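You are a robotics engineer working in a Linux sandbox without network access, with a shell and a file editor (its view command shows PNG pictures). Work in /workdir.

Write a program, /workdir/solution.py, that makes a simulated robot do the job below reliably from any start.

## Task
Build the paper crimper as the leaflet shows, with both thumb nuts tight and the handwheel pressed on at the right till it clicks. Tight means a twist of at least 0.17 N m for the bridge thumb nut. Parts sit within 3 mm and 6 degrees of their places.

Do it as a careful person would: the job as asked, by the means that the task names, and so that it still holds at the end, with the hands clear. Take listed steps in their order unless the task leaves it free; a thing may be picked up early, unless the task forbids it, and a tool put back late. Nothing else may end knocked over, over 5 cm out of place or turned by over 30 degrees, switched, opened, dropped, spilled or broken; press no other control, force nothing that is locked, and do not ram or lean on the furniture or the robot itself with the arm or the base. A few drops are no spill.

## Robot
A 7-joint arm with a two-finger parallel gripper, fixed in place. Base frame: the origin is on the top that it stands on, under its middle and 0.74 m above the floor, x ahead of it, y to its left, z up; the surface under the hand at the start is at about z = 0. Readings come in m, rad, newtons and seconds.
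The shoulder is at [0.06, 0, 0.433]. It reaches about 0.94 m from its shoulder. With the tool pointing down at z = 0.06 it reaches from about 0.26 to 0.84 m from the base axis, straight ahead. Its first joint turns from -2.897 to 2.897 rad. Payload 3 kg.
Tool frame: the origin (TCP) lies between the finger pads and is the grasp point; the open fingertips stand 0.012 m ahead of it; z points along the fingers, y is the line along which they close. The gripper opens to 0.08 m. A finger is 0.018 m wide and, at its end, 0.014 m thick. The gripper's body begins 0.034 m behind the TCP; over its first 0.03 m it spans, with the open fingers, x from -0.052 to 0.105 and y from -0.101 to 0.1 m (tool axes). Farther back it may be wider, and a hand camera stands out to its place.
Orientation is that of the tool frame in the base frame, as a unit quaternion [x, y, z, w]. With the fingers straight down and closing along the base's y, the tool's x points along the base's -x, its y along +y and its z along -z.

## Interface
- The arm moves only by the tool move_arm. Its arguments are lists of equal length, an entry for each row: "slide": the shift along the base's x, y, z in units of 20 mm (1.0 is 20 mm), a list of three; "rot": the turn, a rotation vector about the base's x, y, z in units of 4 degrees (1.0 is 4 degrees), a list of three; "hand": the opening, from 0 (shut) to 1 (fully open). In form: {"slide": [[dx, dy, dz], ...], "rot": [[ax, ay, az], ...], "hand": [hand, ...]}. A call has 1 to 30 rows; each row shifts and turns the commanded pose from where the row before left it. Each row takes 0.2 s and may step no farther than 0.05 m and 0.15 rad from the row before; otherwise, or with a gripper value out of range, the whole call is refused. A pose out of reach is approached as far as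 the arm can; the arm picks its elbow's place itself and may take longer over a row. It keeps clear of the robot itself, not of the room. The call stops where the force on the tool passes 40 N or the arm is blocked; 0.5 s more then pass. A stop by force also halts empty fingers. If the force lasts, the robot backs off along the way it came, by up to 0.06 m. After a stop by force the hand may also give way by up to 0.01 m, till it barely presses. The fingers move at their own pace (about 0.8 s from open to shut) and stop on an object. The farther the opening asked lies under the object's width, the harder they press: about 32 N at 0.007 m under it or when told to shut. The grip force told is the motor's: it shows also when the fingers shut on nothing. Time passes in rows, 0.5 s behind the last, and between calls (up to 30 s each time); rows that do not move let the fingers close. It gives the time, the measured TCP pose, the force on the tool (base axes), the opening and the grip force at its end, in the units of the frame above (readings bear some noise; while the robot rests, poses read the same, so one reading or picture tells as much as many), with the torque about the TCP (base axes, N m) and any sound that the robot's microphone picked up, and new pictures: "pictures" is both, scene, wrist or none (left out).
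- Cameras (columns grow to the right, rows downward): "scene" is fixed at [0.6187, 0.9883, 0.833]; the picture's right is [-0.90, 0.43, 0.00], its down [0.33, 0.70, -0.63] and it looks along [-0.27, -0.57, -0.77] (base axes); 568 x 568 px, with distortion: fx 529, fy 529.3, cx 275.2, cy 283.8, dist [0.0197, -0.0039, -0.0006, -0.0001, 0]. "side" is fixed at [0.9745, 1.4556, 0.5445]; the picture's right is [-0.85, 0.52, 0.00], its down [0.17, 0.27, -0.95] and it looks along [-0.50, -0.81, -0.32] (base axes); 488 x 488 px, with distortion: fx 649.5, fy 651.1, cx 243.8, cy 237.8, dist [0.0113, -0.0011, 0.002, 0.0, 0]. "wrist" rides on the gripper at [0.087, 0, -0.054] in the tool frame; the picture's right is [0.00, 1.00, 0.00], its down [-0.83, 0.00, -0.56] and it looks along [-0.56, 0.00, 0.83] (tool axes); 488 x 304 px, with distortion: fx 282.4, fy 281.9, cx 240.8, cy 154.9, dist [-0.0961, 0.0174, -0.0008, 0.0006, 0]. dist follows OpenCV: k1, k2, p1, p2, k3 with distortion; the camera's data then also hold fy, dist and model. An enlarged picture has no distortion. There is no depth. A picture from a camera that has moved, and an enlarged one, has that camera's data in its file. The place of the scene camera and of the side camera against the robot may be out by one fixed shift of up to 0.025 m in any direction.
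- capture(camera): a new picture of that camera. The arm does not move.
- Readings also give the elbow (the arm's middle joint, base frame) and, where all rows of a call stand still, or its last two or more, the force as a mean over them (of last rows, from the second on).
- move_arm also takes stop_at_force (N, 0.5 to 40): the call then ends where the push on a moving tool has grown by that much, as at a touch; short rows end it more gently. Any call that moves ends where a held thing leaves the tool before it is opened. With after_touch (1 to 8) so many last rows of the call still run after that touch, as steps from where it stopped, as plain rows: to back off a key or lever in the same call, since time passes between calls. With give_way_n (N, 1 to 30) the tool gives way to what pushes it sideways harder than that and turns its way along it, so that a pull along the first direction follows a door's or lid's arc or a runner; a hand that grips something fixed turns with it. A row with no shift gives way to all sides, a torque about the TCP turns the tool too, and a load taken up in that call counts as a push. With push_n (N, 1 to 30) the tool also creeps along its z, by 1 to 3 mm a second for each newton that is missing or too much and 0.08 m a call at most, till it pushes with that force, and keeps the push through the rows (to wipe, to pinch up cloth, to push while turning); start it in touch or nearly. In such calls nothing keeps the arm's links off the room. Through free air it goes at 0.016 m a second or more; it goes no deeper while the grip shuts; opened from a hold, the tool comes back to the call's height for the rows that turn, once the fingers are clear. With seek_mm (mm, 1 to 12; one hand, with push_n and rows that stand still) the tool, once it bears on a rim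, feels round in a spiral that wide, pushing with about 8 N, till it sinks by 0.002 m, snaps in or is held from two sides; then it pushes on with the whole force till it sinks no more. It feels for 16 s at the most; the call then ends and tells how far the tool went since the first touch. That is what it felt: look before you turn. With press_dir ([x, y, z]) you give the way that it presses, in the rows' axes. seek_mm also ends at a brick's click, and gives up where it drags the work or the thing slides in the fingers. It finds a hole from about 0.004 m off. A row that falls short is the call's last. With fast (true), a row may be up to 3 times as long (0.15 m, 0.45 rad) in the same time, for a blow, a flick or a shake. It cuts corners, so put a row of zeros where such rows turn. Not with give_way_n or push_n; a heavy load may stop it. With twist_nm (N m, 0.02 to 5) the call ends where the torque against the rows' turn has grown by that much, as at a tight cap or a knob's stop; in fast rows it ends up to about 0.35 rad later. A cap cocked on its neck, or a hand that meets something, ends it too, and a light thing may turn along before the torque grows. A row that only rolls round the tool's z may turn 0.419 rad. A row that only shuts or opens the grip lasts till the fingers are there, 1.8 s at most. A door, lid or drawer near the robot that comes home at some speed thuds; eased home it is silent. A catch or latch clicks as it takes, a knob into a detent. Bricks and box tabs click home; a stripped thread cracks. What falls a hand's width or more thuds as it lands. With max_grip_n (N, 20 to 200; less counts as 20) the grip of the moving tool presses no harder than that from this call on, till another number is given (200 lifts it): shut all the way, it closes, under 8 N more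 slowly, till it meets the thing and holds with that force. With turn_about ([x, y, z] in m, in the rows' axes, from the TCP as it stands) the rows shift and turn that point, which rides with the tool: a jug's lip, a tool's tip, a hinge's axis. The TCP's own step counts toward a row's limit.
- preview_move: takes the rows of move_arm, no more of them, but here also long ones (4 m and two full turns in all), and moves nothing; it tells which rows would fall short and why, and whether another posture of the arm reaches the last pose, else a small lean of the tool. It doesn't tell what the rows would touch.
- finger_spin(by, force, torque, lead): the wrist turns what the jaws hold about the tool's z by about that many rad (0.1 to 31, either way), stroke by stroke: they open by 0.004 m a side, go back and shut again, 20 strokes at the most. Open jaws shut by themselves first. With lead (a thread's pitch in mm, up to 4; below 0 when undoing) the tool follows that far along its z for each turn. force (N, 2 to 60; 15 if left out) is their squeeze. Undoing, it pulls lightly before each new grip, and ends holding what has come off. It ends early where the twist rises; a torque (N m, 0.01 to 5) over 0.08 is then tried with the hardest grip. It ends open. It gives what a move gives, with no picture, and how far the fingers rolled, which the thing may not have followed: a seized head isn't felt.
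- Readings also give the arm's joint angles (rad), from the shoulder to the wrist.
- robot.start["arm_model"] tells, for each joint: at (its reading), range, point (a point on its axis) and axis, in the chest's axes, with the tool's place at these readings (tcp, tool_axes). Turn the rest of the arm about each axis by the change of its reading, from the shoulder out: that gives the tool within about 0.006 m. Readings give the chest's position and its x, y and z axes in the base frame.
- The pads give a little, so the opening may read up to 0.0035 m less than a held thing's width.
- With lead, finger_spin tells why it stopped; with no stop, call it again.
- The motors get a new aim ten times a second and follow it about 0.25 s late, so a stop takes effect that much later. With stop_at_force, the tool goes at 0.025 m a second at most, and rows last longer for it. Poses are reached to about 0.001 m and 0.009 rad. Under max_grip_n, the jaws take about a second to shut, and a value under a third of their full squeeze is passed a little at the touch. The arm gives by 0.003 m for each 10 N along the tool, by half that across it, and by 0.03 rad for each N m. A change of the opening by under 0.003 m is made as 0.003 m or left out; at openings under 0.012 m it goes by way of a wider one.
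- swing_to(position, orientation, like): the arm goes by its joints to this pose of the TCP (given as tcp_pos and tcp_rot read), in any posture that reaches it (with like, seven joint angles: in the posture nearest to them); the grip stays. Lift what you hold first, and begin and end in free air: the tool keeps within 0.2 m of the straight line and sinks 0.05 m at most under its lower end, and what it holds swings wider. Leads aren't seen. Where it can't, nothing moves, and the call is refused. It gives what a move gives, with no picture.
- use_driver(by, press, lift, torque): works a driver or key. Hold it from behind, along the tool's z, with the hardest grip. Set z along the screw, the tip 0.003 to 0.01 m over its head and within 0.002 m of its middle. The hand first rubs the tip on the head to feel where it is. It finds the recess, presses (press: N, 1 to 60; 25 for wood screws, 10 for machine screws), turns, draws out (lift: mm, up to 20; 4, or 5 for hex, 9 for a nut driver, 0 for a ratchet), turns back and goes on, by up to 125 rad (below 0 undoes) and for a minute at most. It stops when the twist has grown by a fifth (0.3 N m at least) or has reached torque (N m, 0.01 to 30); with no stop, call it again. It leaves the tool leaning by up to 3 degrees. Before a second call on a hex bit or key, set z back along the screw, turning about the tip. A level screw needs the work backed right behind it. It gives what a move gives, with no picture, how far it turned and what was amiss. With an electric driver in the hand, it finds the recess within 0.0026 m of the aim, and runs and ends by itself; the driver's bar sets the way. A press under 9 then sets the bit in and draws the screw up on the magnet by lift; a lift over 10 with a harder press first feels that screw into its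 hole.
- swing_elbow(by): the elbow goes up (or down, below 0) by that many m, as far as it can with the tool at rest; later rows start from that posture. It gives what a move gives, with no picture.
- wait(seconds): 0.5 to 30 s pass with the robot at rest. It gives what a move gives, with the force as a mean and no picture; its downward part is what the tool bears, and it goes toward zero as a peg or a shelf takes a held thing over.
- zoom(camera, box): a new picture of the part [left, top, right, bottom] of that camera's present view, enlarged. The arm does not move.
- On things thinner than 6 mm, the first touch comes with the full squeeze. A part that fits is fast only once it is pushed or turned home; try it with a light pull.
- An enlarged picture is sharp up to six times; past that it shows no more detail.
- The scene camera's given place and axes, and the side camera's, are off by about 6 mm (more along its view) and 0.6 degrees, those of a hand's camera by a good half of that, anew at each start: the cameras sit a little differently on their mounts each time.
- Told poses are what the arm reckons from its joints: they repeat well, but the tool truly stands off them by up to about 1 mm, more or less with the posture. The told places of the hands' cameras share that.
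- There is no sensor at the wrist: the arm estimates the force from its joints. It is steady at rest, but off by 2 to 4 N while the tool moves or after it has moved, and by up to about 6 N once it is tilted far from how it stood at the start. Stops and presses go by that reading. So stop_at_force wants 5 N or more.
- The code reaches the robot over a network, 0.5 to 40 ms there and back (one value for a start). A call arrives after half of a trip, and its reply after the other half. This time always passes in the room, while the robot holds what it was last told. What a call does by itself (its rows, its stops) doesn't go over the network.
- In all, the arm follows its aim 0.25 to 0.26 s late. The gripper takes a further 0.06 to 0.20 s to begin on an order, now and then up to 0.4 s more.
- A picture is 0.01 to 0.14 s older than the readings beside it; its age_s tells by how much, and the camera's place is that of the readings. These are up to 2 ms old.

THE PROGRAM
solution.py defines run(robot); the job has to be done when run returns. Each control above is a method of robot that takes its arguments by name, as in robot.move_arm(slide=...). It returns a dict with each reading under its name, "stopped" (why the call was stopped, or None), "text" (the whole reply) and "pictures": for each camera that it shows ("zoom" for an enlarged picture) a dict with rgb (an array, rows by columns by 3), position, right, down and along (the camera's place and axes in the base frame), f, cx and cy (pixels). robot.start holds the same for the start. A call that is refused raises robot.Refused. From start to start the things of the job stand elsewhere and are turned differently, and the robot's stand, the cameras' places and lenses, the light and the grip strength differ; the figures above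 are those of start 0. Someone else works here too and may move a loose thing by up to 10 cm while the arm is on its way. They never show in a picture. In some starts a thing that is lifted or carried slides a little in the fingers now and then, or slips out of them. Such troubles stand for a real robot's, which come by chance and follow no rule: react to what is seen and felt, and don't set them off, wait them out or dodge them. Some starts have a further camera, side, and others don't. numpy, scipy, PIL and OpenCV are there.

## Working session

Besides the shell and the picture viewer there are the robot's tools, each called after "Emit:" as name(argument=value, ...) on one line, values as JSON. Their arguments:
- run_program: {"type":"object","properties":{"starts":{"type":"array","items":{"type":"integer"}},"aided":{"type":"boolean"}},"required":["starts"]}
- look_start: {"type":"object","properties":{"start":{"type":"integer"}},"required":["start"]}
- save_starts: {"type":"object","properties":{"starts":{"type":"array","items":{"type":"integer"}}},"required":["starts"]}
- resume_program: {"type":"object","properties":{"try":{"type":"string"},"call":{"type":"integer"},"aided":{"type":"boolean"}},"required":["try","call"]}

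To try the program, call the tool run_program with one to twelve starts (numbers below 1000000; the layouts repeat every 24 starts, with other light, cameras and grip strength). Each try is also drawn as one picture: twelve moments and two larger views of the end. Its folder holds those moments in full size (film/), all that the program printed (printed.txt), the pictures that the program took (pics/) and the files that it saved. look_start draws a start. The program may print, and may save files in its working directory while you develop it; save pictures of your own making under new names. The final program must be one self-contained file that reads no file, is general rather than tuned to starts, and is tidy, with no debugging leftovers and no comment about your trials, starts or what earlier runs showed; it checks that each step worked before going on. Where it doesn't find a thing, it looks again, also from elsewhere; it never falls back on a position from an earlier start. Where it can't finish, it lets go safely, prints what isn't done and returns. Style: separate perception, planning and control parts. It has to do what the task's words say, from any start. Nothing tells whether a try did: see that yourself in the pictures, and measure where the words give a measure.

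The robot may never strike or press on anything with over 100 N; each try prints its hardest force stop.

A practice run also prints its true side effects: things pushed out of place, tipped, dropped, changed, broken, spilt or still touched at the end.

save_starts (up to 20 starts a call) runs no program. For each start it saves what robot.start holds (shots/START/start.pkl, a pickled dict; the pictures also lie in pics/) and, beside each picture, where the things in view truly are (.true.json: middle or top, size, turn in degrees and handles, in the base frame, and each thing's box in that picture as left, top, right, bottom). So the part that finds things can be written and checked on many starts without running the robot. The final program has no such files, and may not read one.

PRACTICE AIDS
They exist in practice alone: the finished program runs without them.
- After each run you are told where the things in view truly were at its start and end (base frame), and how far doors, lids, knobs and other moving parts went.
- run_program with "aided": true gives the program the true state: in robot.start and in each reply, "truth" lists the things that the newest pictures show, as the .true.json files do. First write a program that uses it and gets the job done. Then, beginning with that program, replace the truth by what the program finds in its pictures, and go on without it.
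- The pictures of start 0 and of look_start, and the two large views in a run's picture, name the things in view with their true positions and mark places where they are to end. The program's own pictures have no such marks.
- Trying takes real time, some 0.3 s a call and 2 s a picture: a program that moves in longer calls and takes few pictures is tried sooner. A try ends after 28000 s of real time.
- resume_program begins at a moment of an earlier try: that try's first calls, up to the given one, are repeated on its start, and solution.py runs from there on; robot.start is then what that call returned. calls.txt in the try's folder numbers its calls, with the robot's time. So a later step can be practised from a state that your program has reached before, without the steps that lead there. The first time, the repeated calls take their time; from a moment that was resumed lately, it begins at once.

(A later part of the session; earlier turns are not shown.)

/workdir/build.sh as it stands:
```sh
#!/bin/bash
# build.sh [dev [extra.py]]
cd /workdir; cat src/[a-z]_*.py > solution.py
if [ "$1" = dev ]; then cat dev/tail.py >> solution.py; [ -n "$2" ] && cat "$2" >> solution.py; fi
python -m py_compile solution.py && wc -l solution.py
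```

```bash
cd /workdir; cat src/f_planning.py
```

```text
# ================================================================================================
# Planning: reach, clearance, grips and routes
# ================================================================================================

STAND_OFF = 0.06          # from here the hand takes its last look at a part, and closes in
LIFT = 0.025
ARM_ROOM = 7 * MM         # between the arm's links and anything else
FIRST_TURN = 3.8          # rad by which a nut is turned onto its stud before it is let go


class Kinematics:
    """The arm's joints, from the model that the robot tells."""
    GIRTHS = np.array([0.07] * 8 + [0.051] * 2)     # the arm's radius round its skeleton's points

    def __init__(self, start):
        model, chest = start["arm_model"], pose(start["chest position"])
        self.readings = np.array(model["at"])
        self.points, self.axes = carry(chest, np.array(model["point"])), unit(np.array(model["axis"]))
        self.tool = chest @ from_axes(model["tcp"], *model["tool_axes"])
        self.low, self.high = (np.array(model["range"]) + (0.07, -0.07)).T
        self.low[3] = 0.51                        # the elbow stays bent,
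        self.low[2], self.high[2] = -0.8, 0.8     # and nearly over the line from shoulder to hand

    def forward(self, joints):
        """For each row of joint angles: the tool's pose, and the places and axes of the joints."""
        link = np.tile(np.eye(4), (len(joints), 1, 1))
        points, axes = [], []
        for angles, point, axis in zip((joints - self.readings).T, self.points, self.axes):
            points.append(link[:, :3, :3] @ point + link[:, :3, 3])
            axes.append(link[:, :3, :3] @ axis)
            link[:, :3, :3] = link[:, :3, :3] @ Rotation.from_rotvec(np.outer(angles, axis)).as_matrix()
            link[:, :3, 3] = points[-1] - link[:, :3, :3] @ point
        return link @ self.tool, np.stack(points, 1), np.stack(axes, 1)

    def skeleton(self, joints):
        """For each posture, points that run along the inside of the elbow and the forearm."""
        _, points, axes = self.forward(joints)
        elbow, wrist = points[:, 3], points[:, 5]
        behind = [start + axis * ((elbow - start) * axis).sum(1, keepdims=True)
                  for start, axis in ((points[:, 1], axes[:, 2]), (wrist, axes[:, 4]))]
        beside = [elbow + side * 0.05 * axes[:, 3] for side in SIDES]
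        forearm = np.linspace(behind[1], wrist, 5)
        bulge = forearm[3:] + 0.08 * axes[:, 5]
        return np.stack([behind[0], *beside, *forearm, *bulge], axis=1)

    def outward(self, places):
        """The level vector from the first joint's axis to each place."""
        return (places - self.points[0]) * (1, 1, 0)

    def solve(self, tools, seeds=None, rounds=32):
        """Joint angles for the tool poses, and how much each strains the arm: inf out of reach."""
        joints = np.zeros((len(tools), 7)) + ([0, 0.5, 0, 1.9, 0, 0.8, 0] if seeds is None else seeds)
        if seeds is None:
            joints[:, 0] = np.radians(heading(self.outward(tools[:, :3, 3]).T))
            roll = joints[:, 0] - np.radians(heading(tools[:, :3, 1].T) - 90)
            lowest = (self.low[6] + self.high[6]) / 2 - np.pi
            joints[:, 6] = (roll - lowest) % (2 * np.pi) + lowest
        joints = np.clip(joints, self.low, self.high)
        scale = np.repeat([1, 0.3], 3)
        for remaining in range(rounds, 0, -1):
            reached, points, axes = self.forward(joints)
            errors = difference(reached, tools) * scale
            rates = np.concatenate([np.cross(axes, reached[:, None, :3, 3] - points), axes], 2) * scale
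            relief = -0.2 * joints * (0, 0, 1, 0, 1, 0, 0) * (remaining > 10)
            steps = damped_steps(rates, errors, relief)
            free = ~((joints <= self.low) & (steps < 0) | (joints >= self.high) & (steps > 0))
            steps = damped_steps(rates * free[..., None], errors, relief * free)
            steps /= np.maximum(np.abs(steps).max(1, keepdims=True) / 0.4, 1)
            joints = np.clip(joints + steps, self.low, self.high)
        slack = np.minimum(joints - self.low, self.high - joints)
        strain = 1.5 * (ramp(slack, 0.4, 0) ** 2).sum(1) + 0.5 * (joints[:, [2, 4]] ** 2).sum(1)
        return joints, np.where(np.linalg.norm(errors, axis=1) < 0.5 * MM, strain, np.inf)


def damped_steps(rates, errors, relief):
    """The joint steps nearest to relief that undo the errors."""
    errors = errors - np.einsum("nji,nj->ni", rates, relief)
    normal = np.swapaxes(rates, 1, 2) @ rates + 1e-4 * np.eye(6)
    return (rates @ np.linalg.solve(normal, errors[..., None]))[..., 0] + relief


@dataclass
class Grips:
    """Ways to hold a thing: tool poses in its own frame. A family shares one orientation."""
    tools: np.ndarray
    widths: np.ndarray
    costs: np.ndarray
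    families: np.ndarray

    def __getitem__(self, chosen):
        return Grips(self.tools[chosen], self.widths[chosen], self.costs[chosen], self.families[chosen])

    def __len__(self):
        return len(self.costs)

    @staticmethod
    def only(in_hand, width):
        return Grips(inverse(in_hand)[None], np.array([width]), np.zeros(1), np.zeros(1, int))

    def best_of_families(self, costs, cell=np.inf):
        """The cheapest grip of each family, or of each family in each cell of the thing."""
        order = np.argsort(costs)
        order = order[np.isfinite(costs[order])]
        groups = np.column_stack([self.families, np.rint(self.tools[:, :3, 3] / cell) + 0.0])
        return order[np.sort(np.unique(groups[order], axis=0, return_index=True)[1])]


def gripped_face(kind, axis):
    """Points, a millimetre apart, where a pad may touch a kind, and the way round a curved face."""
    closing, steps = np.eye(3)[axis], spread(0.05, MM)
    face = grid(steps, steps) @ [np.cross(closing, UP), UP]
    girth = np.zeros(3) if kind.spindle is None else np.cross(kind.spindle, closing)
    face = np.array(kind.waist) * MM + face[np.abs(face @ girth) < 1e-6]
    return face[kind.shape.within(face + closing * (kind.widths[axis] / 2 - 0.6) * MM).any(1)], girth


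@cache
def grips_of(kind):
    """All grips that put enough of the pads on a kind's faces."""
    offsets = grid(spread(20 * MM, 5 * MM), [0], np.arange(0, -28 * MM, -MM))
    shifts = np.array([pose(offset) for offset in offsets])
    off_centre = 1.5 * np.abs(offsets[:, 0]) / min(kind.shape.radius, 0.04) - 15 * offsets[:, 2]
    tools, widths, shares = [], [], []
    for axis, width in kind.widths.items():
        face, girth = gripped_face(kind, axis)
        contacts = []
        for closing, pitch in itertools.product(np.outer(SIDES, np.eye(3)[axis]), range(0, 360, 10)):
            base = from_axes(np.array(kind.waist) * MM, np.cross(UP, closing), closing, -UP)
            base = base @ turned(AXIS_Y, pitch)
            rims = carry(inverse(base), face + 4 * MM * np.outer(SIDES, girth)[:, None])
            x, _, z = np.moveaxis(rims - offsets[:, None, None], 3, 0)
            on_pad = (np.abs(x) < PAD_HALF) & (z > -8 * MM) & (z < FINGERTIP - MM / 2)
            contacts.extend(on_pad.all(1).sum(1))
            tools.extend(base @ shifts)
        widths += [width * MM] * len(contacts)
        shares.extend(np.divide(contacts, max(contacts)))
    shares, families = np.array(shares), np.arange(len(tools)) // len(offsets)
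    costs = 1.5 * (1 - shares) + 3 * (shares <= 0.25) + np.resize(off_centre, len(tools))
    grips = Grips(np.array(tools), np.array(widths), costs, families)[shares > 0.14]
    return grips[PALM_BOXES.gap(grips.tools, kind.boxes, 3 * MM) > 2 * MM]


def spins(kind, placing, span):
    """The poses of a round thing that differ by a turn about its axis alone."""
    if kind.spindle is None:
        return [placing]
    return [placing @ turned(kind.spindle, angle) for angle in range(0, span, 15)]


class Style(NamedTuple):
    """A way to put a part down."""
    tipping: bool             # whether it may be let go other than upright
    drop: float               # from how high it may be let go


STYLES = [Style(False, 0), Style(True, 0), Style(True, 0.025)]


@cache
def landings(kind, tipping):
    """Poses in which a kind may be let go on the mat, each with the pose in which it settles.

    Without tipping it is let go upright; with it, also in other rests and tilted out of them."""
    rests = [twin for up in kind.rests[:None if tipping else 1]
             for twin in kind.alike(lying(kind, up, 0, MAT_TOP))]
    if tipping and kind.spindle is not None:
        rests += [rest @ turned(kind.spindle, 180) for rest in rests]
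    pairs = [(rest, rest) for rest in rests]
    centre = kind.shape.filling.mean(0)
    tilts = np.outer(SIDES, (10, 20, 35, 48, 62, 78)).ravel()
    for rest, axis, degrees in itertools.product(rests * tipping, kind.widths, tilts):
        turn = rest[:3, axis] * np.radians(degrees)
        shares = np.linspace(0, 1 + 6 / abs(degrees), 9)
        ups = [about_middle(kind, rest, share * turn)[2, :3] for share in shares]
        if abs(turn[2]) < 0.01 and (np.diff([kind.depth(up) + centre @ up for up in ups]) > 0).all():
            release = about_middle(kind, rest, turn)
            release[2, 3] = MAT_TOP + kind.depth(release[2, :3])
            pairs.append((release, rest))
    return pairs


@dataclass
class Pick:
    tool: np.ndarray
    width: float
    in_hand: np.ndarray       # the thing in the tool frame
    cost: float

    @property
    def stand_off(self):
        return self.tool @ pose((0, 0, -STAND_OFF))

    @property
    def lifted(self):
        return shifted(self.tool, UP * LIFT)


@dataclass
class Route:
    rise: list                # tool poses, straight up
    swings: list              # tool poses and their postures, to go to by the joints
    fall: list                # tool poses, straight down


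class Planner:
    def __init__(self, start, world):
        self.kinematics, self.world = Kinematics(start), world
        self.least_height = 0.1       # for crossing the bench; raised once the arm has met something
        self.failures = []            # tool poses at which a pick has failed

    # -- Routes ----------------------------------------------------------------------------------

    def clearance(self, tools, boxes, obstacles, enough):
        """The gap between what the arm carries and the obstacles or the mat, for each pose."""
        return np.minimum(boxes.gap(tools, obstacles, enough), boxes.lowest(tools) - MAT_TOP)

    def elbow_room(self, postures, obstacles):
        """For each posture, how far the arm's links are from the obstacles and the mat."""
        points = self.kinematics.skeleton(postures)
        distances = np.minimum(obstacles.distances(points).min(2), points[..., 2] - MAT_TOP)
        return (distances - self.kinematics.GIRTHS).min(1)

    def has_room(self, joints, tools):
        """Whether the arm's links stay clear when the tool goes on from this posture."""
        postures = self.kinematics.solve(np.array(tools), joints, 10)[0]
        return self.elbow_room(postures, self.world.obstacles()).min() > ARM_ROOM

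    def ladder(self, tool, joints):
        """Poses and postures that rise from these, away from the near or far end of the reach."""
        rises = np.arange(15) * 0.03
        outward = self.kinematics.outward(tool[:3, 3])
        radius = np.linalg.norm(outward)
        shifts = np.clip(np.clip(radius, 0.33, 0.68) - radius, -0.4 * rises, 0.8 * rises)
        rungs = np.array([shifted(tool, rise * UP + shift * unit(outward)) for rise, shift in zip(rises, shifts)])
        postures, strain = self.kinematics.solve(rungs, joints, 10)
        count = 1 + np.isfinite(strain[1:]).cumprod().sum()
        return rungs[:count], postures[:count]

    def swings(self, start, end):
        """Postures that divide a straight line of the joints so that no part of it bulges much."""
        for count in range(1, 6):
            postures = np.linspace(start, end, 8 * count + 1)
            places = self.kinematics.forward(postures)[0][:, :3, 3]
            pieces = [places[first:first + 9] for first in range(0, 8 * count, 8)]
            if all(np.linalg.norm(piece - np.linspace(piece[0], piece[-1], 9), axis=1).max() < 0.12
                   and piece[:, 2].min() > piece[[0, -1], 2].min() - 0.03 for piece in pieces):
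                break
        return postures[8::8]

    def route(self, joints, goal, boxes):
        """The lowest clear way from this posture to a tool pose, or None."""
        goal_joints, strain = self.kinematics.solve(goal[None])
        obstacles = self.world.obstacles()
        if not np.isfinite(strain[0]) or self.elbow_room(goal_joints, obstacles)[0] < ARM_ROOM:
            return None
        start = self.kinematics.forward(joints[None])[0][0]
        ladders = self.ladder(start, joints), self.ladder(goal, goal_joints[0])
        at_ends = self.clearance(np.array([start, goal]), boxes, obstacles, 0.03) - 2 * MM
        elbow_room = self.elbow_room(np.array([joints, goal_joints[0]]), obstacles).min() - 5 * MM
        lowest = max(min(start[2, 3], goal[2, 3]) - 0.01, self.least_height)
        for room, height in itertools.product((0.025, 0.005), np.arange(lowest, 0.5, 0.03)):
            (rise, up), (fall, down) = ([part[:np.searchsorted(ladder[0][:, 2, 3], height) + 1] for part in ladder]
                                        for ladder in ladders)
            across = np.linspace(up[-1], down[-1], int(np.abs(up[-1] - down[-1]).max() / 0.04) + 2)
            postures = np.vstack([across, up, (up[1:] + up[:-1]) / 2, down, (down[1:] + down[:-1]) / 2])
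            tools = self.kinematics.forward(postures)[0]
            from_ends = np.linalg.norm(tools[:, None, :3, 3] - [start[:3, 3], goal[:3, 3]], axis=2)
            needed = np.minimum((at_ends + 6 * room * from_ends).min(1), room)
            needed[:len(across)] = np.maximum(needed[:len(across)], 0.012)
            if ((self.clearance(tools, boxes, obstacles, 0.03) >= needed).all()
                    and self.elbow_room(postures, obstacles).min() > min(elbow_room, ARM_ROOM + room)):
                swings = self.swings(up[-1], down[-1])
                ends = [*self.kinematics.forward(swings)[0][:-1], fall[-1]]
                return Route(list(rise[1:]), list(zip(ends, swings)), list(fall[-2::-1]))
        return None

    def parking(self, joints, eye):
        """Tool poses in which the arm hides little of the mat from a fixed camera, the best first."""
        tools = np.array([turned(UP, bearing) @ pose((radius, 0, height)) @ POINTING_DOWN
                          for bearing in range(-120, 121, 15) for radius in (0.42, 0.55) for height in (0.36, 0.48)])
        postures, strain = self.kinematics.solve(tools)
        hands = (tools[:, None] @ PALM_BOXES.poses)[..., :3, 3]
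        bulk = np.concatenate([self.kinematics.skeleton(postures), hands, tools[:, None, :3, 3]], axis=1)
        rays = unit(np.insert(spots_on(self.world.mat, 0.08, 0.04), 2, 0, axis=1) - eye)
        misses = np.linalg.norm(np.cross((bulk - eye)[:, :, None], rays), axis=-1).min(1)
        costs = strain + 20 * (misses < 0.11).mean(1) + 0.3 * np.abs(postures - joints)[:, :4].max(1)
        roomy = hand_boxes(FULL_OPENING).gap(tools, self.world.obstacles(), 0.1) > 0.06
        return [tools[index] for index in np.argsort(costs) if roomy[index]]

    def viewpoints(self, joints, boxes, mount, thing, distance, pitches=(20, 0, 35)):
        """Tool poses from which the wrist camera sees a thing, the handiest first."""
        tools, costs = [], []
        for yaw, pitch, stretch in itertools.product(range(0, 360, 20), pitches, (1, 1.3, 1.7)):
            tool = turned(UP, yaw) @ POINTING_DOWN @ turned(AXIS_Y, pitch)
            aim = carry(tool @ mount, UP * distance * stretch)
            tools.append(shifted(tool, thing.middle - aim))
            costs.append(0.3 * pitches.index(pitch) + 1.5 * (stretch - 1))
        tools = np.array(tools)
        postures, strain = self.kinematics.solve(tools)
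        gaps = self.clearance(tools, boxes, self.world.obstacles(), 0.04)
        costs += strain + 0.3 * np.abs(postures - joints).max(1) + np.where(gaps < 0.025, np.inf, 0)
        filling, blockers = carry(thing.pose, thing.kind.shape.filling), self.world.blockers(thing)
        for index in np.flatnonzero(np.isfinite(costs)):
            costs[index] += 5 * (1 - unhidden(filling, (tools[index] @ mount)[:3, 3], blockers).mean())
        return [tools[index] for index in np.argsort(costs) if np.isfinite(costs[index])]

    # -- Grips -----------------------------------------------------------------------------------

    def handling(self, placings, grips, obstacles, least, roomy, most_lean=0.6):
        """What it costs to hold a thing at each placing with each grip: inf where it can't be."""
        tools = np.array(placings)[:, None] @ grips.tools
        lean, roll = 1 + tools[..., 2, 2], tools[..., 2, 1] ** 2
        costs = np.where((lean < most_lean) & (roll < 0.52), 3 * lean + 5 * roll, np.inf)
        mat = MAT.boxes.grown(np.array([3, 3, 0]) * MM).placed(self.world.mat)
        for width in np.unique(grips.widths):
            hand = hand_boxes(width + PLAY)
            rows, columns = np.nonzero(np.isfinite(costs) & (grips.widths == width))
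            held = tools[rows, columns]
            above = np.minimum(hand.lowest(held), hand.gap(held, mat, 4 * MM))
            gaps = np.full(len(held), -1.0)
            gaps[above > 1.5 * MM] = hand.gap(held[above > 1.5 * MM], obstacles, roomy)
            costs[rows, columns] += np.where(gaps < least, np.inf, ramp(gaps, roomy, least)
                                             + 0.3 * ramp(above, 3.5 * MM, 1.5 * MM))
        rows, columns = np.nonzero(np.isfinite(costs))
        if len(rows):
            _, leaders, members = np.unique(grips.families[columns] * len(tools) + rows,
                                            return_index=True, return_inverse=True)
            seeds = self.kinematics.solve(tools[rows, columns][leaders])[0]
            room = self.elbow_room(seeds, obstacles)
            cramped = np.where(room < ARM_ROOM, np.inf, 3 * ramp(room, 0.035, ARM_ROOM))
            strain = self.kinematics.solve(tools[rows, columns], seeds[members], 7)[1]
            costs[rows, columns] += strain + cramped[members]
        return costs

    def passable(self, stations, boxes, obstacles, least):
        """Whether the tool can go straight from each of these poses to the next."""
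        tools = np.array([stations[0]] + [tool for start, end in zip(stations, stations[1:])
                                          for tool in between(start, end, 0.01)])
        first, strain = self.kinematics.solve(tools[:1])
        if not np.isfinite(strain[0]) or boxes.gap(tools, obstacles, 0.01).min() < least:
            return False
        postures, strain = self.kinematics.solve(tools, first[0])
        return np.isfinite(strain).all() and self.elbow_room(postures, obstacles).min() > ARM_ROOM

    def picks(self, thing, grips, onward):
        """Picks of a thing, the best first; onward gives what each grip costs after the pick."""
        placings = spins(thing.kind, straightened(thing.kind, thing.pose), 180)
        obstacles = self.world.obstacles(thing)
        costs = self.handling(placings, grips, obstacles, 1.5 * MM, 8 * MM) + grips.costs
        usable = np.isfinite(costs).any(0)
        if not usable.any():
            return
        grips, costs = grips[usable], costs[:, usable]
        costs = costs + onward(grips)
        tools = np.array(placings)[:, None] @ grips.tools
        for failure in self.failures:
            costs[np.abs((tools - failure) * (1, 1, 1, 15)).max((2, 3)) < 0.45] = np.inf
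        options = [(costs[row, column], row, column) for row in range(len(placings))
                   for column in grips.best_of_families(costs[row])]
        for cost, row, column in sorted(options)[:25]:
            pick = Pick(placings[row] @ grips.tools[column], grips.widths[column],
                        inverse(grips.tools[column]), cost)
            if self.passable([pick.stand_off, pick.tool, pick.lifted], hand_boxes(pick.width + PLAY),
                             obstacles, 0):
                yield pick

    def seat_costs(self, step, grips, least):
        """The ways in which a part can sit in its seat, and what each grip costs for each."""
        kind = step.kind
        seats = [spun for seat in kind.alike(step.seat) for spun in spins(kind, seat, 360)]
        placings = [self.world.frame.pose @ step.stations(seat)[-1] for seat in seats]
        costs = self.handling(placings, grips, self.world.obstacles(), least, 4 * MM)
        costs[:, np.abs(grips.tools[:, next(iter(kind.widths)), 1]) < 0.7] = np.inf
        if kind is NUT:           # it is turned about the tool's own axis
            nuts = inverse(grips.tools)
            costs[:, (np.abs(nuts[:, 2, 2]) < 0.996) | (np.abs(nuts[:, 0, 3]) > 4 * MM)] = np.inf
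        if kind is WHEEL:         # with the camera over the bridge, the shaft is hidden from it
            costs += 1.5 * (grips.tools[:, 0, 0] < 0)
        return seats, costs

    def seating(self, step, in_hand, width, joints=None, least=-0.4 * MM):
        """The best way for a held part to sit in its seat, or None if the grip allows none."""
        seats, costs = self.seat_costs(step, Grips.only(in_hand, width), least)
        frame, costs = self.world.frame.pose, costs[:, 0]
        if joints is not None:
            postures = self.kinematics.solve(frame @ np.array(seats) @ inverse(in_hand))[0]
            wound_up = (self.kinematics.low[6] + self.kinematics.high[6] - FIRST_TURN) / 2
            costs += (3 * np.abs(postures[:, 6] - wound_up) if step.kind is NUT
                      else 0.3 * np.abs(postures - joints).max(1))
        for index in np.argsort(costs)[:min(np.isfinite(costs).sum(), 4)]:
            way = [frame @ station @ inverse(in_hand) for station in step.stations(seats[index])]
            if self.passable(way, hand_boxes(width), self.world.obstacles(), least):
                return seats[index]
        return None

    def direct_picks(self, thing, step):
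        """Picks with which the part goes straight into its seat."""
        def onward(grips):
            with self.world.without([thing]):
                return self.seat_costs(step, grips, 0.6 * MM)[1].min(0)

        for pick in self.picks(thing, grips_of(thing.kind), onward):
            with self.world.without([thing]):
                seat = self.seating(step, pick.in_hand, pick.width, least=0.5 * MM)
            if seat is not None:
                yield pick

    # -- Putting a part down, to grip it anew ------------------------------------------------------

    def resting_places(self, kind, near, apart_from):
        """A few bare places on the mat, well within reach."""
        places = np.column_stack([self.world.bare[:, :2], np.full(len(self.world.bare), 0.02)])
        obstacles = self.world.obstacles(apart_from)
        radii = np.linalg.norm(self.kinematics.outward(places), axis=1)
        tall = Boxes(obstacles.poses, obstacles.halves + (0, 0, 0.04))
        costs = (3 * ramp(self.world.bare[:, 2], kind.shape.radius + 0.025, kind.shape.radius - 0.015)
                 + 3 * ramp(tall.distances(places).min(1), kind.shape.radius + 0.06, kind.shape.radius)
                 + 20 * np.maximum(np.abs(radii - 0.48) - 0.13, 0) + np.linalg.norm(places - near, axis=1))
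        chosen = []
        for place in places[np.argsort(costs)]:
            if len(chosen) < 3 and all(np.linalg.norm(place - other) > 0.08 for other in chosen):
                chosen.append(place)
        return [place * (1, 1, 0) for place in chosen]

    def rest_costs(self, thing, grips, tipping, drop):
        """Landings of a part on the mat (see landings), and what each grip costs for each."""
        kind, pairs, extras = thing.kind, [], []
        places = self.resting_places(kind, thing.middle, thing)[:2 if tipping else 3]
        for rank, place in enumerate(places):
            for yaw, (release, rest) in itertools.product(range(0, 360, 45 if tipping else 30),
                                                          landings(kind, tipping)):
                pairs.append(pose(place) @ turned(UP, yaw) @ [shifted(release, UP * drop), rest])
                extras.append(0.4 * rank + kind.tilt(rest) / 20 + apart(release, rest)[1] / 20)
        if not pairs:
            raise Setback("no bare place is seen on the mat")
        pairs, obstacles = np.array(pairs), self.world.obstacles(thing)
        gaps = np.minimum(*[kind.boxes.gap(pairs[:, end], obstacles, 0.01) for end in (0, 1)])
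        costs = self.handling(pairs[:, 0], grips, obstacles, 4 * MM, 0.02, 1.1 if tipping else 0.6)
        return pairs, costs + np.where(gaps < 8 * MM, np.inf, extras)[:, None]

    def restings(self, thing, in_hand, width, style):
        """The best few landings of a held part."""
        pairs, costs = self.rest_costs(thing, Grips.only(in_hand, width), *style)
        return pairs[np.argsort(costs[:, 0])[:min(np.isfinite(costs).sum(), 8)]]

    def useful_restings(self, thing, in_hand, width, style):
        """Landings after which a held part is more upright or can be gripped for its seat."""
        kind, step = thing.kind, self.world.steps_left(thing.kind)[0]
        for release, rest in self.restings(thing, in_hand, width, style):
            with self.world.without([thing]):
                useful = (kind.tilt(rest) < kind.tilt(thing.pose) - 25
                          or any(self.direct_picks(Thing(kind, rest), step)))
            if useful:
                yield release, rest

    def ways_to_put_down(self, thing, in_hand, width):
        """The useful landings of a held part, and then the others."""
        for choose, style in itertools.product((self.useful_restings, self.restings), STYLES):
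            yield from choose(thing, in_hand, width, style)

    def moving_picks(self, thing, style=STYLES[1]):
        """Picks with which the part can be put down elsewhere."""
        def onward(grips):
            costs = np.full(len(grips), np.inf)
            firsts = grips.best_of_families(grips.costs, 0.018 if style.tipping else np.inf)
            costs[firsts] = self.rest_costs(thing, grips[firsts], *style)[1].min(0)
            return costs

        return itertools.islice(self.picks(thing, grips_of(thing.kind), onward), 6)

    def staging_picks(self, thing):
        """Picks with which the part can be put down in a better place, or a better way up."""
        for style in STYLES:
            for pick in self.moving_picks(thing, style):
                if any(self.useful_restings(thing, pick.in_hand, pick.width, style)):
                    yield pick

    def useful_picks(self, thing, step):
        yield from itertools.islice(self.direct_picks(thing, step), 8)
        yield from self.staging_picks(thing)

    def hindrance(self, thing, step):
        """The loose neighbour that has to go before a thing can be gripped, or None."""
        near = self.world.neighbours(thing, 0.2)
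        for gone in [[other] for other in near] + [near] * (len(near) > 1):
            with self.world.without(gone):
                if any(self.useful_picks(thing, step)):
                    return gone[0]
        return None
```

```bash
cd /workdir; cat src/i_job.py; cat dev/tail.py
```

```text
# ================================================================================================
# The job
# ================================================================================================

ATTEMPTS = 12
NUT_TWIST = 0.3           # N m: well over what is asked for, as the arm feels a twist roughly
NUT_PROOFS = (0.3, 0.25, 0.2)     # a weak grip slips on the nut before it reaches the first
WHEEL_PUSH = 22           # N at the most


class Builder:
    """Does the leaflet's steps, looking before and after each move that matters."""

    def __init__(self, robot):
        self.arm, self.world = Arm(robot), World()
        self.planner = Planner(robot.start, self.world)
        self.pilot = Pilot(self.arm, self.world, self.planner)
        self.scout = Scout(robot, self.pilot)
        self.offered = False      # whether the present step's part may be in its seat

    # -- Taking parts up and putting them down -----------------------------------------------------

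    def approach(self, thing, view, plan):
        """Goes to the stand-off of one of the picks that plan gives, and gives that pick or None."""
        kind = thing.kind
        for _ in range(3):
            pick = next((pick for pick in plan(thing) if self.pilot.try_travel(pick.stand_off)
                         and self.pilot.can_go_on(pick.tool, pick.lifted)), None)
            if pick is None:
                return None
            self.scout.review(thing, view)
            placing = kind.nearest(straightened(kind, thing.pose), pick.tool @ pick.in_hand)
            refined = replace(pick, tool=placing @ inverse(pick.in_hand))
            distance, angle = apart(pick.tool, refined.tool)
            if distance < 2 * MM and angle < 3:
                return refined
        raise Setback(f"the {kind.name} can't be made out well enough")

    def take(self, thing, pick):
        """From the stand-off: closes in, grips and lifts."""
        arm, kind = self.arm, thing.kind
        arm.grip(pick.width + PLAY)
        arrived = (arm.glide(pick.tool @ pose((0, 0, -0.035)), stop_at_force=15)
                   and arm.glide(pick.tool, step=5 * MM, stop_at_force=9))
        if arrived:
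            arm.settle(pick.tool)
            arm.grip(0)
        if not arrived or not -4.5 * MM < arm.opening - pick.width < 1.5 * MM:
            self.planner.failures.append(pick.tool)
            self.world.stray = thing.middle
            self.world.strikes += [thing] * (arm.opening < 3 * MM)
            arm.grip(min(max(arm.opening, pick.width) + PLAY, FULL_OPENING))
            arm.glide(pick.stand_off)
            raise Setback(f"the jaws didn't get round the {kind.name}")
        self.world.loose.remove(thing)
        self.pilot.held, self.pilot.width = Thing(kind, pick.in_hand), pick.width
        self.pilot.check(arm.glide(pick.lifted, step=6 * MM))

    def let_go(self):
        self.arm.grip(self.pilot.width + PLAY)
        self.pilot.held = None

    def put_down(self):
        """Sets the held part on a bare place of the mat, if it can so that it is gripped better."""
        arm, held, width = self.arm, self.pilot.held, self.pilot.width
        self.scout.measure_held()
        here = Thing(held.kind, arm.tool @ held.pose)
        for release, rest in self.planner.ways_to_put_down(here, held.pose, width):
            tool = release @ inverse(held.pose)
            if self.pilot.try_travel(shifted(tool, UP * 0.03)):
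                break
        else:
            self.pilot.rise()
            raise Setback(f"there is no place for the {held.kind.name}")
        self.scout.measure_held()
        height = held.kind.foot(tool @ held.pose) - held.kind.foot(release)
        arm.glide(shifted(tool, -UP * (height + 0.7 * MM)), step=2 * MM, stop_at_force=7)
        self.pilot.check()
        self.let_go()
        self.offered = False
        self.world.loose.append(Thing(held.kind, rest, 2.0, 3 * MM))
        self.pilot.retreat()

    def clear_away(self, thing):
        """Moves a part that is in the way, unless a close look is needed first or it can't be."""
        was_doubtful, view = thing.doubt, self.scout.inspect(thing)
        if view is None or was_doubtful:
            return True
        pick = self.approach(thing, view, self.planner.staging_picks)
        if pick is not None:
            self.take(thing, pick)
            self.put_down()
        return pick is not None

    def fetch(self, step):
        """Gets the step's part into the jaws, with a grip that lets it go into its seat."""
        planner = self.planner
        for _ in range(6):
            thing, view = self.scout.locate(step.kind)
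            pick = self.approach(thing, view, lambda part: planner.useful_picks(part, step))
            if pick is not None:
                self.take(thing, pick)
                if planner.seating(step, pick.in_hand, pick.width, least=0.5 * MM) is not None:
                    return
                self.put_down()
            elif (other := planner.hindrance(thing, step)) is None or not self.clear_away(other):
                break
        self.world.strikes += [thing, thing]
        planner.failures.clear()
        raise Setback(f"the {step.kind.name} can't be gripped")

    # -- Setting parts in ------------------------------------------------------------------------

    def aim(self, station):
        """The tool pose that puts the held part at this pose in the frame."""
        return self.world.frame.pose @ station @ inverse(self.pilot.held.pose)

    def stations(self, step, in_hand):
        """The way into its seat of a part that is held so."""
        seat = self.planner.seating(step, in_hand, self.pilot.width, self.arm.joints)
        if seat is None:
            raise Setback(f"the {step.kind.name} needs another grip")
        return step.stations(seat)

    def check_grip(self, step):
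        """Looks at the held part, and makes sure that the grip still does for its seat."""
        held, before = self.pilot.held, self.pilot.held.pose
        if not self.scout.measure_held():
            raise Setback(f"the {held.kind.name} can't be made out in the jaws")
        distance, angle = apart(before, held.pose)
        if distance > 1.5 * MM or angle > 2:
            self.stations(step, held.pose)

    def line_up(self, step, station):
        """Brings the held part to a pose in the frame, by sight."""
        for _ in range(4):
            self.check_grip(step)
            self.scout.measure_frame()
            distance, angle = apart(self.aim(station), self.arm.tool)
            self.pilot.check(self.arm.settle(self.aim(station)))
            if distance < 1.5 * MM and angle < 1.5:
                return
        raise Setback(f"the {step.kind.name} doesn't keep still in the jaws")

    def bring(self, step):
        """Takes the held part to the first halt on its way. Gives the stations of that way."""
        for last_try in (False, True):
            stations = self.stations(step, self.pilot.held.pose)
            self.pilot.travel(self.aim(stations[0]))
            if self.scout.measure_frame() or last_try:
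                return stations
            self.scout.confirm_frame()

    def set_in(self, step):
        """Brings the held part over the frame and feels it into its place."""
        arm = self.arm
        *halts, end = self.bring(step)
        self.check_grip(step)
        way_out = [self.aim(halt) for halt in halts[::-1]]
        try:
            self.offered = True
            self.pilot.check(arm.glide(*way_out[::-1], stop_at_force=20))
            for _ in range(2):
                self.line_up(step, halts[-1])
                if self.enter(step, end):
                    return
                self.pilot.check(arm.glide(self.aim(halts[-1]), step=4 * MM))
            raise Setback(f"the {step.kind.name} jams")
        except Setback:
            arm.glide(*[tool for tool in way_out if tool[2, 3] > arm.tool[2, 3] - 5 * MM], stop_at_force=30)
            raise

    def enter(self, step, end):
        """Slides the held part along the last of its way. Tells whether it got there."""
        arm, goal = self.arm, self.aim(end)
        inward = -self.world.frame.pose[:3, :3] @ step.outward
        leeway = 5 * MM if step.kind is WHEEL else 1.8 * MM
        arm.heard = ""
        arm.glide(goal, step=1.6 * MM, stop_at_force=8 if step.kind is NUT else 14)
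        self.pilot.check()
        if difference(arm.tool, goal)[:3] @ inward > leeway:
            arm.seek(inward)
            self.pilot.check()
        there = difference(arm.tool, goal)[:3] @ inward < leeway and apart(arm.tool, goal)[0] < 9 * MM
        return there and (step.kind is not WHEEL or self.press_on(inward))

    def press_on(self, inward):
        """Presses the held wheel a little harder each time. Tells whether it clicked."""
        arm = self.arm
        start, pushed = arm.tool[:3, 3], 0.0
        while "snap" not in arm.heard and pushed < 0.02 and -arm.force @ inward < WHEEL_PUSH:
            pushed += 1.4 * MM
            if not arm.push(inward * 1.4 * MM):
                break
        else:
            arm.push(inward * ((arm.tool[:3, 3] - start) @ inward - pushed))
        return "snap" in arm.heard

    def start_thread(self, step):
        """Gives the held nut its first turn, about its stud."""
        stud = self.world.frame.pose @ step.seat
        turns = [pose(-UP * THREAD_PITCH * angle / (2 * np.pi), -UP * angle)
                 for angle in np.linspace(0, FIRST_TURN, 28)[1:]]
        self.arm.follow([stud @ turn @ inverse(stud) @ self.arm.tool for turn in turns],
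                        twist_nm=1.5 * NUT_TWIST)

    def withdraw(self, step):
        """Lets go, and takes the hand back along the step's way."""
        self.let_go()
        way = (step.way[::-1] - step.outward * step.short) @ self.world.frame.pose[:3, :3].T * MM
        self.pilot.check(self.arm.glide(*[shifted(self.arm.tool, shift) for shift in way]))

    def install(self, step):
        """Sets the held part in and lets it go. Where that fails, puts it down to grip it anew."""
        try:
            self.set_in(step)
        except Setback:
            if self.pilot.held is not None:
                self.put_down()
            raise
        if step.kind is NUT:
            self.start_thread(step)
        self.withdraw(step)

    # -- Tightening a nut --------------------------------------------------------------------------

    def turn_down(self, angle):
        """Turns a nut by this angle at the most. Tells whether it then withstands a twist."""
        for _ in range(3):
            if self.arm.spin(angle / 3, NUT_TWIST):
                break
        return any(self.arm.spin(1.0, twist) for twist in NUT_PROOFS)

    def tighten(self, step, gap):
        """Screws down a nut that stands this far above its seat, and proves its twist."""
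        arm = self.arm
        deep_grip = pose((0, 0, FINGERTIP + 2.3 * MM)) @ POINTING_DOWN
        self.pilot.width = NUT.widths[1] * MM
        self.let_go()
        nut = shifted(self.stations(step, deep_grip)[-1], UP * (gap - step.short * MM))
        grip = self.world.frame.pose @ nut @ inverse(deep_grip)
        self.pilot.travel(shifted(grip, UP * 0.035))
        try:
            self.pilot.check(arm.glide(grip, step=5 * MM, stop_at_force=9) and arm.settle(grip))
            proven = self.turn_down(2 * np.pi * (gap + 1.2 * MM) / THREAD_PITCH)
        finally:
            self.withdraw(step)
        if not proven or self.scout.seat_gap(step) > 2 * MM:
            raise Setback("the thumb nut isn't tight")

    # -- The whole -------------------------------------------------------------------------------

    def do(self, step):
        """One attempt at a step, from whatever the attempt before it has left."""
        if self.pilot.held is not None:
            self.put_down()
        gap = self.scout.seat_gap(step) if self.offered else np.inf
        if gap == np.inf:
            self.offered = False
            self.fetch(step)
            self.install(step)
            gap = self.scout.seat_gap(step)
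        if gap == np.inf:
            self.offered, self.world.stray = False, self.world.frame.middle
            raise Setback(f"the {step.kind.name} isn't in its seat")
        if step.kind is NUT:
            self.tighten(step, gap)
        if step.kind is WHEEL and "snap" not in self.arm.heard:
            raise Setback("the handwheel hasn't clicked")
        self.offered = False
        self.world.note_step_done()

    def build(self):
        persist(self.scout.prepare)
        for step in STEPS:
            persist(self.do, step)

    def finish(self):
        """Leaves the hand empty and clear of the work."""
        if self.pilot.held is not None:
            self.put_down()
        if self.world.mat is not None:
            self.scout.park()


def persist(action, *arguments):
    """Tries an action again after any setback, and gives up after the last attempt."""
    for _ in range(ATTEMPTS):
        try:
            return action(*arguments)
        except Exception as setback:
            print(f"Setback: {setback}.")
    raise Setback("too many setbacks")


def run(robot):
    builder = Builder(robot)
    with suppress(Setback):
        builder.build()
    with suppress(Setback):
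        persist(builder.finish)
    left = [step.kind.name for step in STEPS[builder.world.done:]]
    print(f"Not done: {', '.join(left)}." if left else "The paper crimper is built.")


# ---------------- DEV ONLY ----------------
import pickle, time, sys, os, traceback
KN = {k.name: k for k in PART_KINDS + [FRAME, MAT]}
class _Pick(pickle.Pickler):
    def persistent_id(s, o):
        if isinstance(o, Kind): return ('k', o.name) if KN[o.name] is o else ('a', next(n for n in range(12) if assembly(n) is o))
        if isinstance(o, Step): return ('s', STEPS.index(o))
        if isinstance(o, Spy): return ('r', 0)
        if isinstance(o, type) and o.__name__ in globals() and globals()[o.__name__] is o: return ('c', o.__name__)
        if isinstance(o, Body):
            for n, k in KN.items():
                if k.shape is o: return ('b', n)
            for n, v in globals().items():
                if v is o: return ('c', n)
            return ('as', next(n for n in range(12) if assembly(n).shape is o))
    def reducer_override(s, o):
        if isinstance(o, View): return View, (o.rgb, o.camera, o.focal, o.centre, o.mat_colour)
        return NotImplemented
class _Unpick(pickle.Unpickler):
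    def persistent_load(s, p):
        return {'k': lambda n: KN[n], 's': lambda i: STEPS[i], 'r': lambda _: SPY[0], 'c': lambda n: globals()[n], 'b': lambda n: KN[n].shape, 'a': assembly, 'as': lambda n: assembly(n).shape}[p[0]](p[1])
def dump(o, f):
    with open(f, 'wb') as h: _Pick(h).dump(o)
def undump(f):
    with open(f, 'rb') as h: return _Unpick(h).load()
SPY = [None]; SW = []; FITS = []
class Spy:
    def __init__(s, r): s.r = r; s.start = r.start; s.Refused = r.Refused; s.n = 0; s.log = []; s.truth = r.start.get('truth'); s.t = 0; s.q = np.array(r.start['joint angles'])
    def __getattr__(s, name):
        def call(**kw):
            s.n += 1
            try: o = getattr(s.r, name)(**kw)
            except s.Refused as e:
                print(f'  #{s.n} REFUSED {name} {e}'); s.log.append((name, kw, str(e))); raise
            s.log.append((name, kw, {k: v for k, v in o.items() if k != 'pictures'}))
            if o.get('truth'): s.truth = o['truth']
            if name == 'swing_to': SW.append((round(o['time_s'] - s.t, 1), round(np.abs(np.array(o['joint angles']) - s.q).max(), 2), round(np.abs(np.array(o['joint angles']) - kw['like']).max(), 2)))
            s.t = o.get('time_s', s.t); s.q = np.array(o.get('joint angles', s.q))
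            extra = [l for l in o['text'].split('\n') if not any(l.strip().startswith(k) for k in ('time_s', 'tcp_', 'ft_', 'gripper_w', 'grasp_f', 'joint', 'elbow', 'chest', 'mean force', 'every row', 'hardest', 'stops so far', 'joints allow', 'stopped'))]
            if name not in ('zoom', 'capture') and (extra or o['stopped']):
                print(f"  #{s.n} {name} {({k: v for k, v in kw.items() if k not in ('slide', 'rot', 'hand', 'pictures', 'position', 'like', 'orientation')})} z{o.get('tcp_pos', [0]*3)[2]} f{o.get('ft_force')} w{o.get('gripper_width')} {('tz%s q7 %s' % (o['ft_torque'][2], o['joint angles'][6])) if 'twist_nm' in kw else ''} {str(o['stopped']).replace('stopped in ', '')[:42]} {' '.join(extra)[:300]}")
            return o
        return call
def _wrap_fit(name):
    f = globals()[name]
    def g(*a, **k):
        t0 = time.time(); r = f(*a, **k)
        views = a[0] if isinstance(a[0], list) else [a[0]]
        kind = a[1].kind if name == 'refit_seated' else a[1]
        ref = a[2] @ a[1].seat if name == 'refit_seated' else a[2] @ a[3] if name == 'refit_held' else a[2]
        axes = a[2] if name in ('refit_held', 'refit_seated') else np.eye(4)
        d = difference(ref, r.pose); d[:3] = carry(r.pose, kind.shape.middle) - carry(ref, kind.shape.middle)
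        d = np.r_[d[:3] @ axes[:3, :3] * 1e3, np.degrees(d[3:] @ axes[:3, :3])]
        print(f"  #{SPY[0].n} [{len(FITS)}] {name[6:]} {kind.name.split()[-1]} q{r.quality:.2f} (s{r.support:.2f} c{r.colour:.2f} v{r.seen:.2f} e{r.explained:.0f}) d{' '.join(f'{x:.1f}' for x in d)}" + (f" at {np.round(carry(r.pose, kind.shape.middle) * 1e3, 1)}" + f" up{np.round(r.pose[2, :3], 1)}" if name == 'refit_loose' else ''))
        blockers = [x for x in a if isinstance(x, list) and x and isinstance(x[0], tuple)]
        FITS.append((name, views, kind, r.pose, blockers[0] if blockers else [], a))
        return r
    globals()[name] = g
IDS = []
_identify = identify
def identify(*a):
    r = _identify(*a); kind = a[1]; m = carry(r.pose, kind.shape.middle); tr = ''
    if SPY[0].truth:
        ts = [t for t in SPY[0].truth if kind.name.split()[-1] in t['name'].split()[-1] and kind.name.split()[-2:][0] in t['name']]
        if ts:
            t = min(ts, key=lambda t: np.linalg.norm(m - t['centre'])); tr = f"truth off {np.round((m - t['centre']) * 1e3)} tilt {t.get('tilt')} yaw {t.get('yaw')}"
    print(f"  #{SPY[0].n} ID{len(IDS)} {kind.name} q{r.quality:.2f} up{np.round(r.pose[2, :3], 1)} hd{heading(r.pose[:3, 0]):.0f} {tr}")
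    IDS.append((a, r.pose, SPY[0].truth)); return r
def calib_report(b):
    sc = [1e3] * 3 + [57.3] * 3
    print('  calib wrist', np.round(difference(np.eye(4), b.eyes.corrections['wrist']) * sc, 2), 'scene', np.round(difference(np.eye(4), b.eyes.corrections['scene']) * sc, 1), 'frame', np.round(b.world.frame.middle * 1e3, 1), round(heading(b.world.frame.pose[:3, 0]), 1))
for _n in ('refit_frame', 'refit_loose', 'refit_held', 'refit_seated'): _wrap_fit(_n)
def _wrap_method(name, show=lambda *a: ''):
    cls = Builder if hasattr(Builder, name) else Scout
    f = getattr(cls, name)
    def g(self, *a, **k):
        print(f"#{SPY[0].n} t{SPY[0].t:.0f} {name} {show(self, *a)}")
        if name == 'do' and a[0] is STEPS[0]: calib_report(self.scout)
        if name in ('do', 'tighten', 'enter'): dump((self, name, a), f'state_{SPY[0].n}.pkl')
        try: return f(self, *a, **k)
        except Setback: raise
        except Exception:
            if name in ('do', 'prepare', 'finish'): print(' ' + traceback.format_exc().replace('\n', '\n '))
            raise
    setattr(cls, name, g)
def desc(T): return f"p{np.degrees(np.arcsin(T[2,0])):.0f} r{np.degrees(np.arcsin(T[2,1])):.0f}"
_wrap_method('do', lambda s, st: f'===== {STEPS.index(st)} {st.kind.name}')
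_wrap_method('take', lambda s, th, p, *r: f"{th.kind.name} {desc(p.tool)} w{p.width*1e3:.0f} {np.round(carry(p.in_hand, np.array(th.kind.waist) * MM)[::2] * 1e3)} c{p.cost:.1f}")
for _n in ('put_down', 'survey', 'confirm_frame', 'tighten', 'enter', 'prepare', 'finish'): _wrap_method(_n)
_run = run
def run(robot):
    SPY[0] = Spy(robot); t0 = time.time(); out = sys.stdout; sys.stdout = open('dev.txt', 'w', buffering=1)
    try: DEV(SPY[0])
    except BaseException as e: print(' ' + traceback.format_exc().replace('\n', '\n ')); print('EXC', repr(e))
    print('calls', SPY[0].n, 'sim', SPY[0].t, 'cpu', round(time.process_time()), 'wall', round(time.time() - t0))
    sys.stdout.close(); sys.stdout = out
    print(''.join(l[:150] for l in open('dev.txt') if l[0] not in ' #')[-900:])
    pickle.dump(SW, open('sw.pkl', 'wb')); dump(FITS, 'fits.pkl'); dump(IDS, 'ids.pkl'); pickle.dump(SPY[0].log, open('log.pkl', 'wb'))
def DEV(robot): _run(robot)
def resumed(robot, path):
    b, name, a = undump(path); b.arm.read(robot.start); print('resumed', name); return b, name, a
```

```bash
cd /workdir; cat src/h_scout.py
```

```text
# ================================================================================================
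# Looking: perception that moves the arm
# ================================================================================================

class Scout:
    """Brings the cameras to bear, and keeps what is known of the bench up to date."""

    def __init__(self, robot, pilot):
        self.pilot, self.arm, self.world, self.planner = pilot, pilot.arm, pilot.world, pilot.planner
        self.eyes = Eyes(robot, self.arm.tool)

    def blockers(self, apart_from=None):
        tool, held = self.arm.tool, self.pilot.held
        blockers = self.world.blockers(apart_from)
        blockers += [(FINGER_BODY, tool @ finger) for finger in finger_poses(self.arm.opening)]
        if held not in (None, apart_from):
            blockers.append((held.kind.shape, tool @ held.pose))
        return blockers

    def close_up(self, points, margin):
        return self.eyes.close_up(self.arm.tool, points, margin)

    def park(self):
        """Takes the arm out of the scene camera's way, and clear of the work."""
        eye = self.eyes.lenses["scene"]["position"]
        self.pilot.travel(*self.planner.parking(self.arm.joints, np.array(eye)))

    def viewpoints(self, thing, distance):
        return self.planner.viewpoints(self.arm.joints, self.pilot.boxes(), self.eyes.mount, thing, distance)

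    def circle(self, thing, distance, count):
        """Shows a thing to the wrist camera from up to count sides, with a pause at each."""
        visited = []
        for tool in self.viewpoints(thing, distance)[:50]:
            fresh = len(visited) < count and all(apart(tool, other)[1] > 50 for other in visited)
            if fresh and self.pilot.try_travel(tool):
                visited.append(tool)
                yield tool

    # -- The cameras and the frame -----------------------------------------------------------------

    def prepare(self):
        """Finds the bench, the frame and the parts, and learns how the cameras really sit."""
        world = self.world
        if world.mat is not None:
            self.park()
        first = self.eyes.whole("scene")
        world.read_bench(first)
        self.spot_frame(first, 0.03)
        first_seen = world.frame.pose
        if not any(world.read_frame(self.eyes.whole("wrist"), spots_around(world.frame.middle, 0.13, FRAME), 3 * MM)
                   for _ in self.circle(world.frame, 0.32, 3)):
            raise Setback("the frame isn't found")
        self.calibrate_wrist()
        self.park()
        whole, sharp = self.calibrate_scene(first_seen)
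        world.read_bench(whole)
        world.read_all_parts(sharp)
        world.read_bare_places(sharp)

    def spot_frame(self, view, doubt):
        if not self.world.read_frame(view, spots_on(self.world.mat, 0.12, search_step(FRAME)), doubt):
            raise Setback("the frame isn't seen")

    def confirm_frame(self):
        """Asks the scene camera whether the frame has been moved, and if so where to."""
        known = self.world.frame
        self.park()
        self.spot_frame(self.eyes.whole("scene"), 3 * MM)
        distance, angle = apart(known.pose, self.world.frame.pose)
        if distance < 6 * MM and angle < 4:
            self.world.frame = known

    def measure_frame(self):
        """Looks where the frame stands exactly, and tells whether that could be made out."""
        frame = self.world.frame
        view = self.close_up(frame.corners, 0)
        prior = stiffness((3, 3, 0.4), (0.15, 0.15, 1.5))
        found = refit_frame(view, frame.kind, frame.pose, prior, self.blockers(frame), 3 * MM + frame.doubt)
        seen = found.support > 0.45 and found.seen > 0.15
        if seen:
            frame.pose, frame.doubt = found.pose, 0.0
        return seen

    def calibrate_wrist(self):
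        """Learns how the wrist camera really sits, from looks at the frame from several sides."""
        frame = self.world.frame
        choices = self.viewpoints(frame, 0.23)[:45]
        chosen = choices[:1]
        while 0 < len(chosen) < 6:
            chosen.append(max(choices, key=lambda tool: min(apart(tool, other)[1] for other in chosen)))
        rolls = self.planner.kinematics.solve(np.array(chosen))[0][:, 6]
        order = np.argsort(rolls * np.sign(rolls.mean() - self.arm.joints[6]))
        shots = [(self.close_up(frame.corners, 0.01), self.blockers(frame))
                 for index in order if self.pilot.try_travel(chosen[index])]
        correction, frame.pose = calibrate_on_frame(shots, frame.pose)
        self.eyes.corrections["wrist"] = self.eyes.corrections["wrist"] @ correction
        frame.doubt = 0.0

    def scene_views(self):
        """The scene camera's picture, as it comes and sharpened over the mat."""
        whole = self.eyes.whole("scene")
        spots = np.insert(spots_on(self.world.mat, 0.06, 0.02), 2, 0.02, axis=1)
        return whole, self.eyes.mosaic("scene", whole, spots)

    def calibrate_scene(self, first_seen):
        """Learns how the scene camera really sits, from the frame and the mat. Gives its views."""
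        whole, sharp = self.scene_views()
        free = stiffness((50, 50, 50), (2, 2, 2))
        frame, mat = catch_frame(sharp, first_seen, []), find_mat(whole)
        if frame.quality < 0.4 or mat is None:
            raise Setback("the frame isn't where it was")
        sightings = [(sharp, 0, frame), (whole, 1, fit([whole], MAT, mat, free, slack=0.02))]
        things = [(self.world.frame.pose, stiffness((0.5, 0.5, 0.5), (0.1, 0.1, 0.3))),
                  (mat, stiffness((100, 100, 0.3), (0.05, 0.05, 5)))]
        correction, _ = calibrate(sightings, things, stiffness((20, 20, 20), (0.7, 0.7, 0.7)), (1e-4, 1e-4))
        self.eyes.corrections["scene"] = self.eyes.corrections["scene"] @ correction
        sharp.camera = whole.camera = whole.camera @ correction
        return whole, sharp

    # -- The parts -------------------------------------------------------------------------------

    def survey(self):
        self.park()
        sharp = self.scene_views()[1]
        self.world.read_all_parts(sharp)
        self.world.read_bare_places(sharp)

    def look_further(self, kind):
        """Looks for parts of a kind in ever more thorough ways, with a pause after each."""
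        world, lost_at = self.world, self.world.stray
        if lost_at is None:
            yield
            lost_at = world.frame.middle if world.stray is None else world.stray
        self.survey()
        yield
        world.ruled_out.clear()
        places = carry(world.mat, grid(spread(0.44, 0.22), spread(0.18, 0.18), [0]))
        places = [world.frame.pose[:3, 3], *places]
        for place in sorted(places, key=lambda place: np.linalg.norm((place - lost_at)[:2])):
            on_frame = np.linalg.norm((place - world.frame.middle)[:2]) < 0.03
            target = world.frame if on_frame else Thing(kind, pose(place + 0.02 * UP))
            for _ in self.circle(target, 0.3, 3 if on_frame else 1):
                view = self.eyes.whole("wrist")
                world.read_parts(view, kind, spots_around(place, 0.2, kind))
                if on_frame:
                    world.read_parts(view, kind, spots_around(place, 0.1, kind), MAT_TOP + FRAME_FLOOR)
                yield
        world.strikes.clear()
        yield

    def locate(self, kind):
        """Finds a part of this kind. Gives it, and a close view of it."""
        for _ in self.look_further(kind):
            for thing in self.world.leads(kind):
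                view = self.inspect(thing)
                if view is not None:
                    return thing, view
        raise Setback(f"no {kind.name} is found")

    def inspect(self, thing):
        """Looks closely at a loose part. Gives the view, or None if the part isn't there."""
        kind, floors = thing.kind, self.world.floors(thing)
        for _ in self.circle(thing, max(0.17, 2.8 * kind.shape.radius), 2):
            view, blockers = self.close_up(thing.corners, 0.03), self.blockers(thing)
            found = identify(view, kind, thing.pose, floors, blockers)
            if found.convincing:
                thing.pose, thing.doubt = found.pose, 0.0
                return view
        self.world.rule_out(thing)
        return None

    def review(self, thing, view):
        """Looks at an inspected part once more from where the hand is, and refines its pose."""
        kind, floors, blockers = thing.kind, self.world.floors(thing), self.blockers(thing)
        views = [view, self.close_up(thing.corners, 0.012)]
        found = refit_loose(views, kind, thing.pose, floors, blockers)
        found = best_of(kind, [found, *reversals(views, kind, found, floors, blockers)])
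        if judge(views[1:], kind, found.pose, blockers).support < 0.4:
            self.world.strikes.append(thing)
            raise Setback(f"the {kind.name} isn't where it was")
        thing.pose = found.pose

    def measure_held(self):
        """Looks how the part sits in the jaws. Tells whether what shows of it could be made out."""
        held, tool = self.pilot.held, self.arm.tool
        view, blockers = self.close_up(carry(tool, held.corners), 8 * MM), self.blockers(held)
        if judge([view], held.kind, tool @ held.pose, blockers).seen < 0.35:
            return True
        found = refit_held(view, held.kind, tool, held.pose, blockers)
        if found.quality > 0.35:
            held.pose = inverse(tool) @ found.pose
        return found.quality > 0.35

    def seat_gap(self, step):
        """Looks how far a step's part is from its seat: inf unless it is as good as set in.

        A part that sticks farther up counts as a loose one from then on."""
        world = self.world
        part = Thing(step.kind, world.frame.pose @ step.seat)
        allowed = (2.5 + step.short * (step.kind is NUT)) * MM
        stuck = []
        for _ in itertools.chain([None], self.circle(part, 0.17, 3)):
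            view = self.close_up(part.corners, 0.015)
            found = refit_seated(view, step, world.frame.pose, self.blockers())
            if found.quality > SURE and found.seen > 0.25:
                distance, angle = step.kind.mismatch(found.pose, part.pose)
                if distance < allowed and angle < 5:
                    return distance
                stuck.append(Thing(step.kind, found.pose, 2.0))
        world.loose += [thing for thing in stuck[-1:] if not any(map(thing.overlaps, world.loose))]
        return np.inf
```

```bash
cd /workdir; cp -r src bak/src6; ./build.sh dev; cat dt
```

```text
2687 solution.py
#!/bin/bash
# dt RUN START [width]
cut -c1-${3:-170} $(ls -d /workdir/runs/$(printf %03d $1)_start${2:-*} | tail -1)/dev.txt | grep -v "^     "
```

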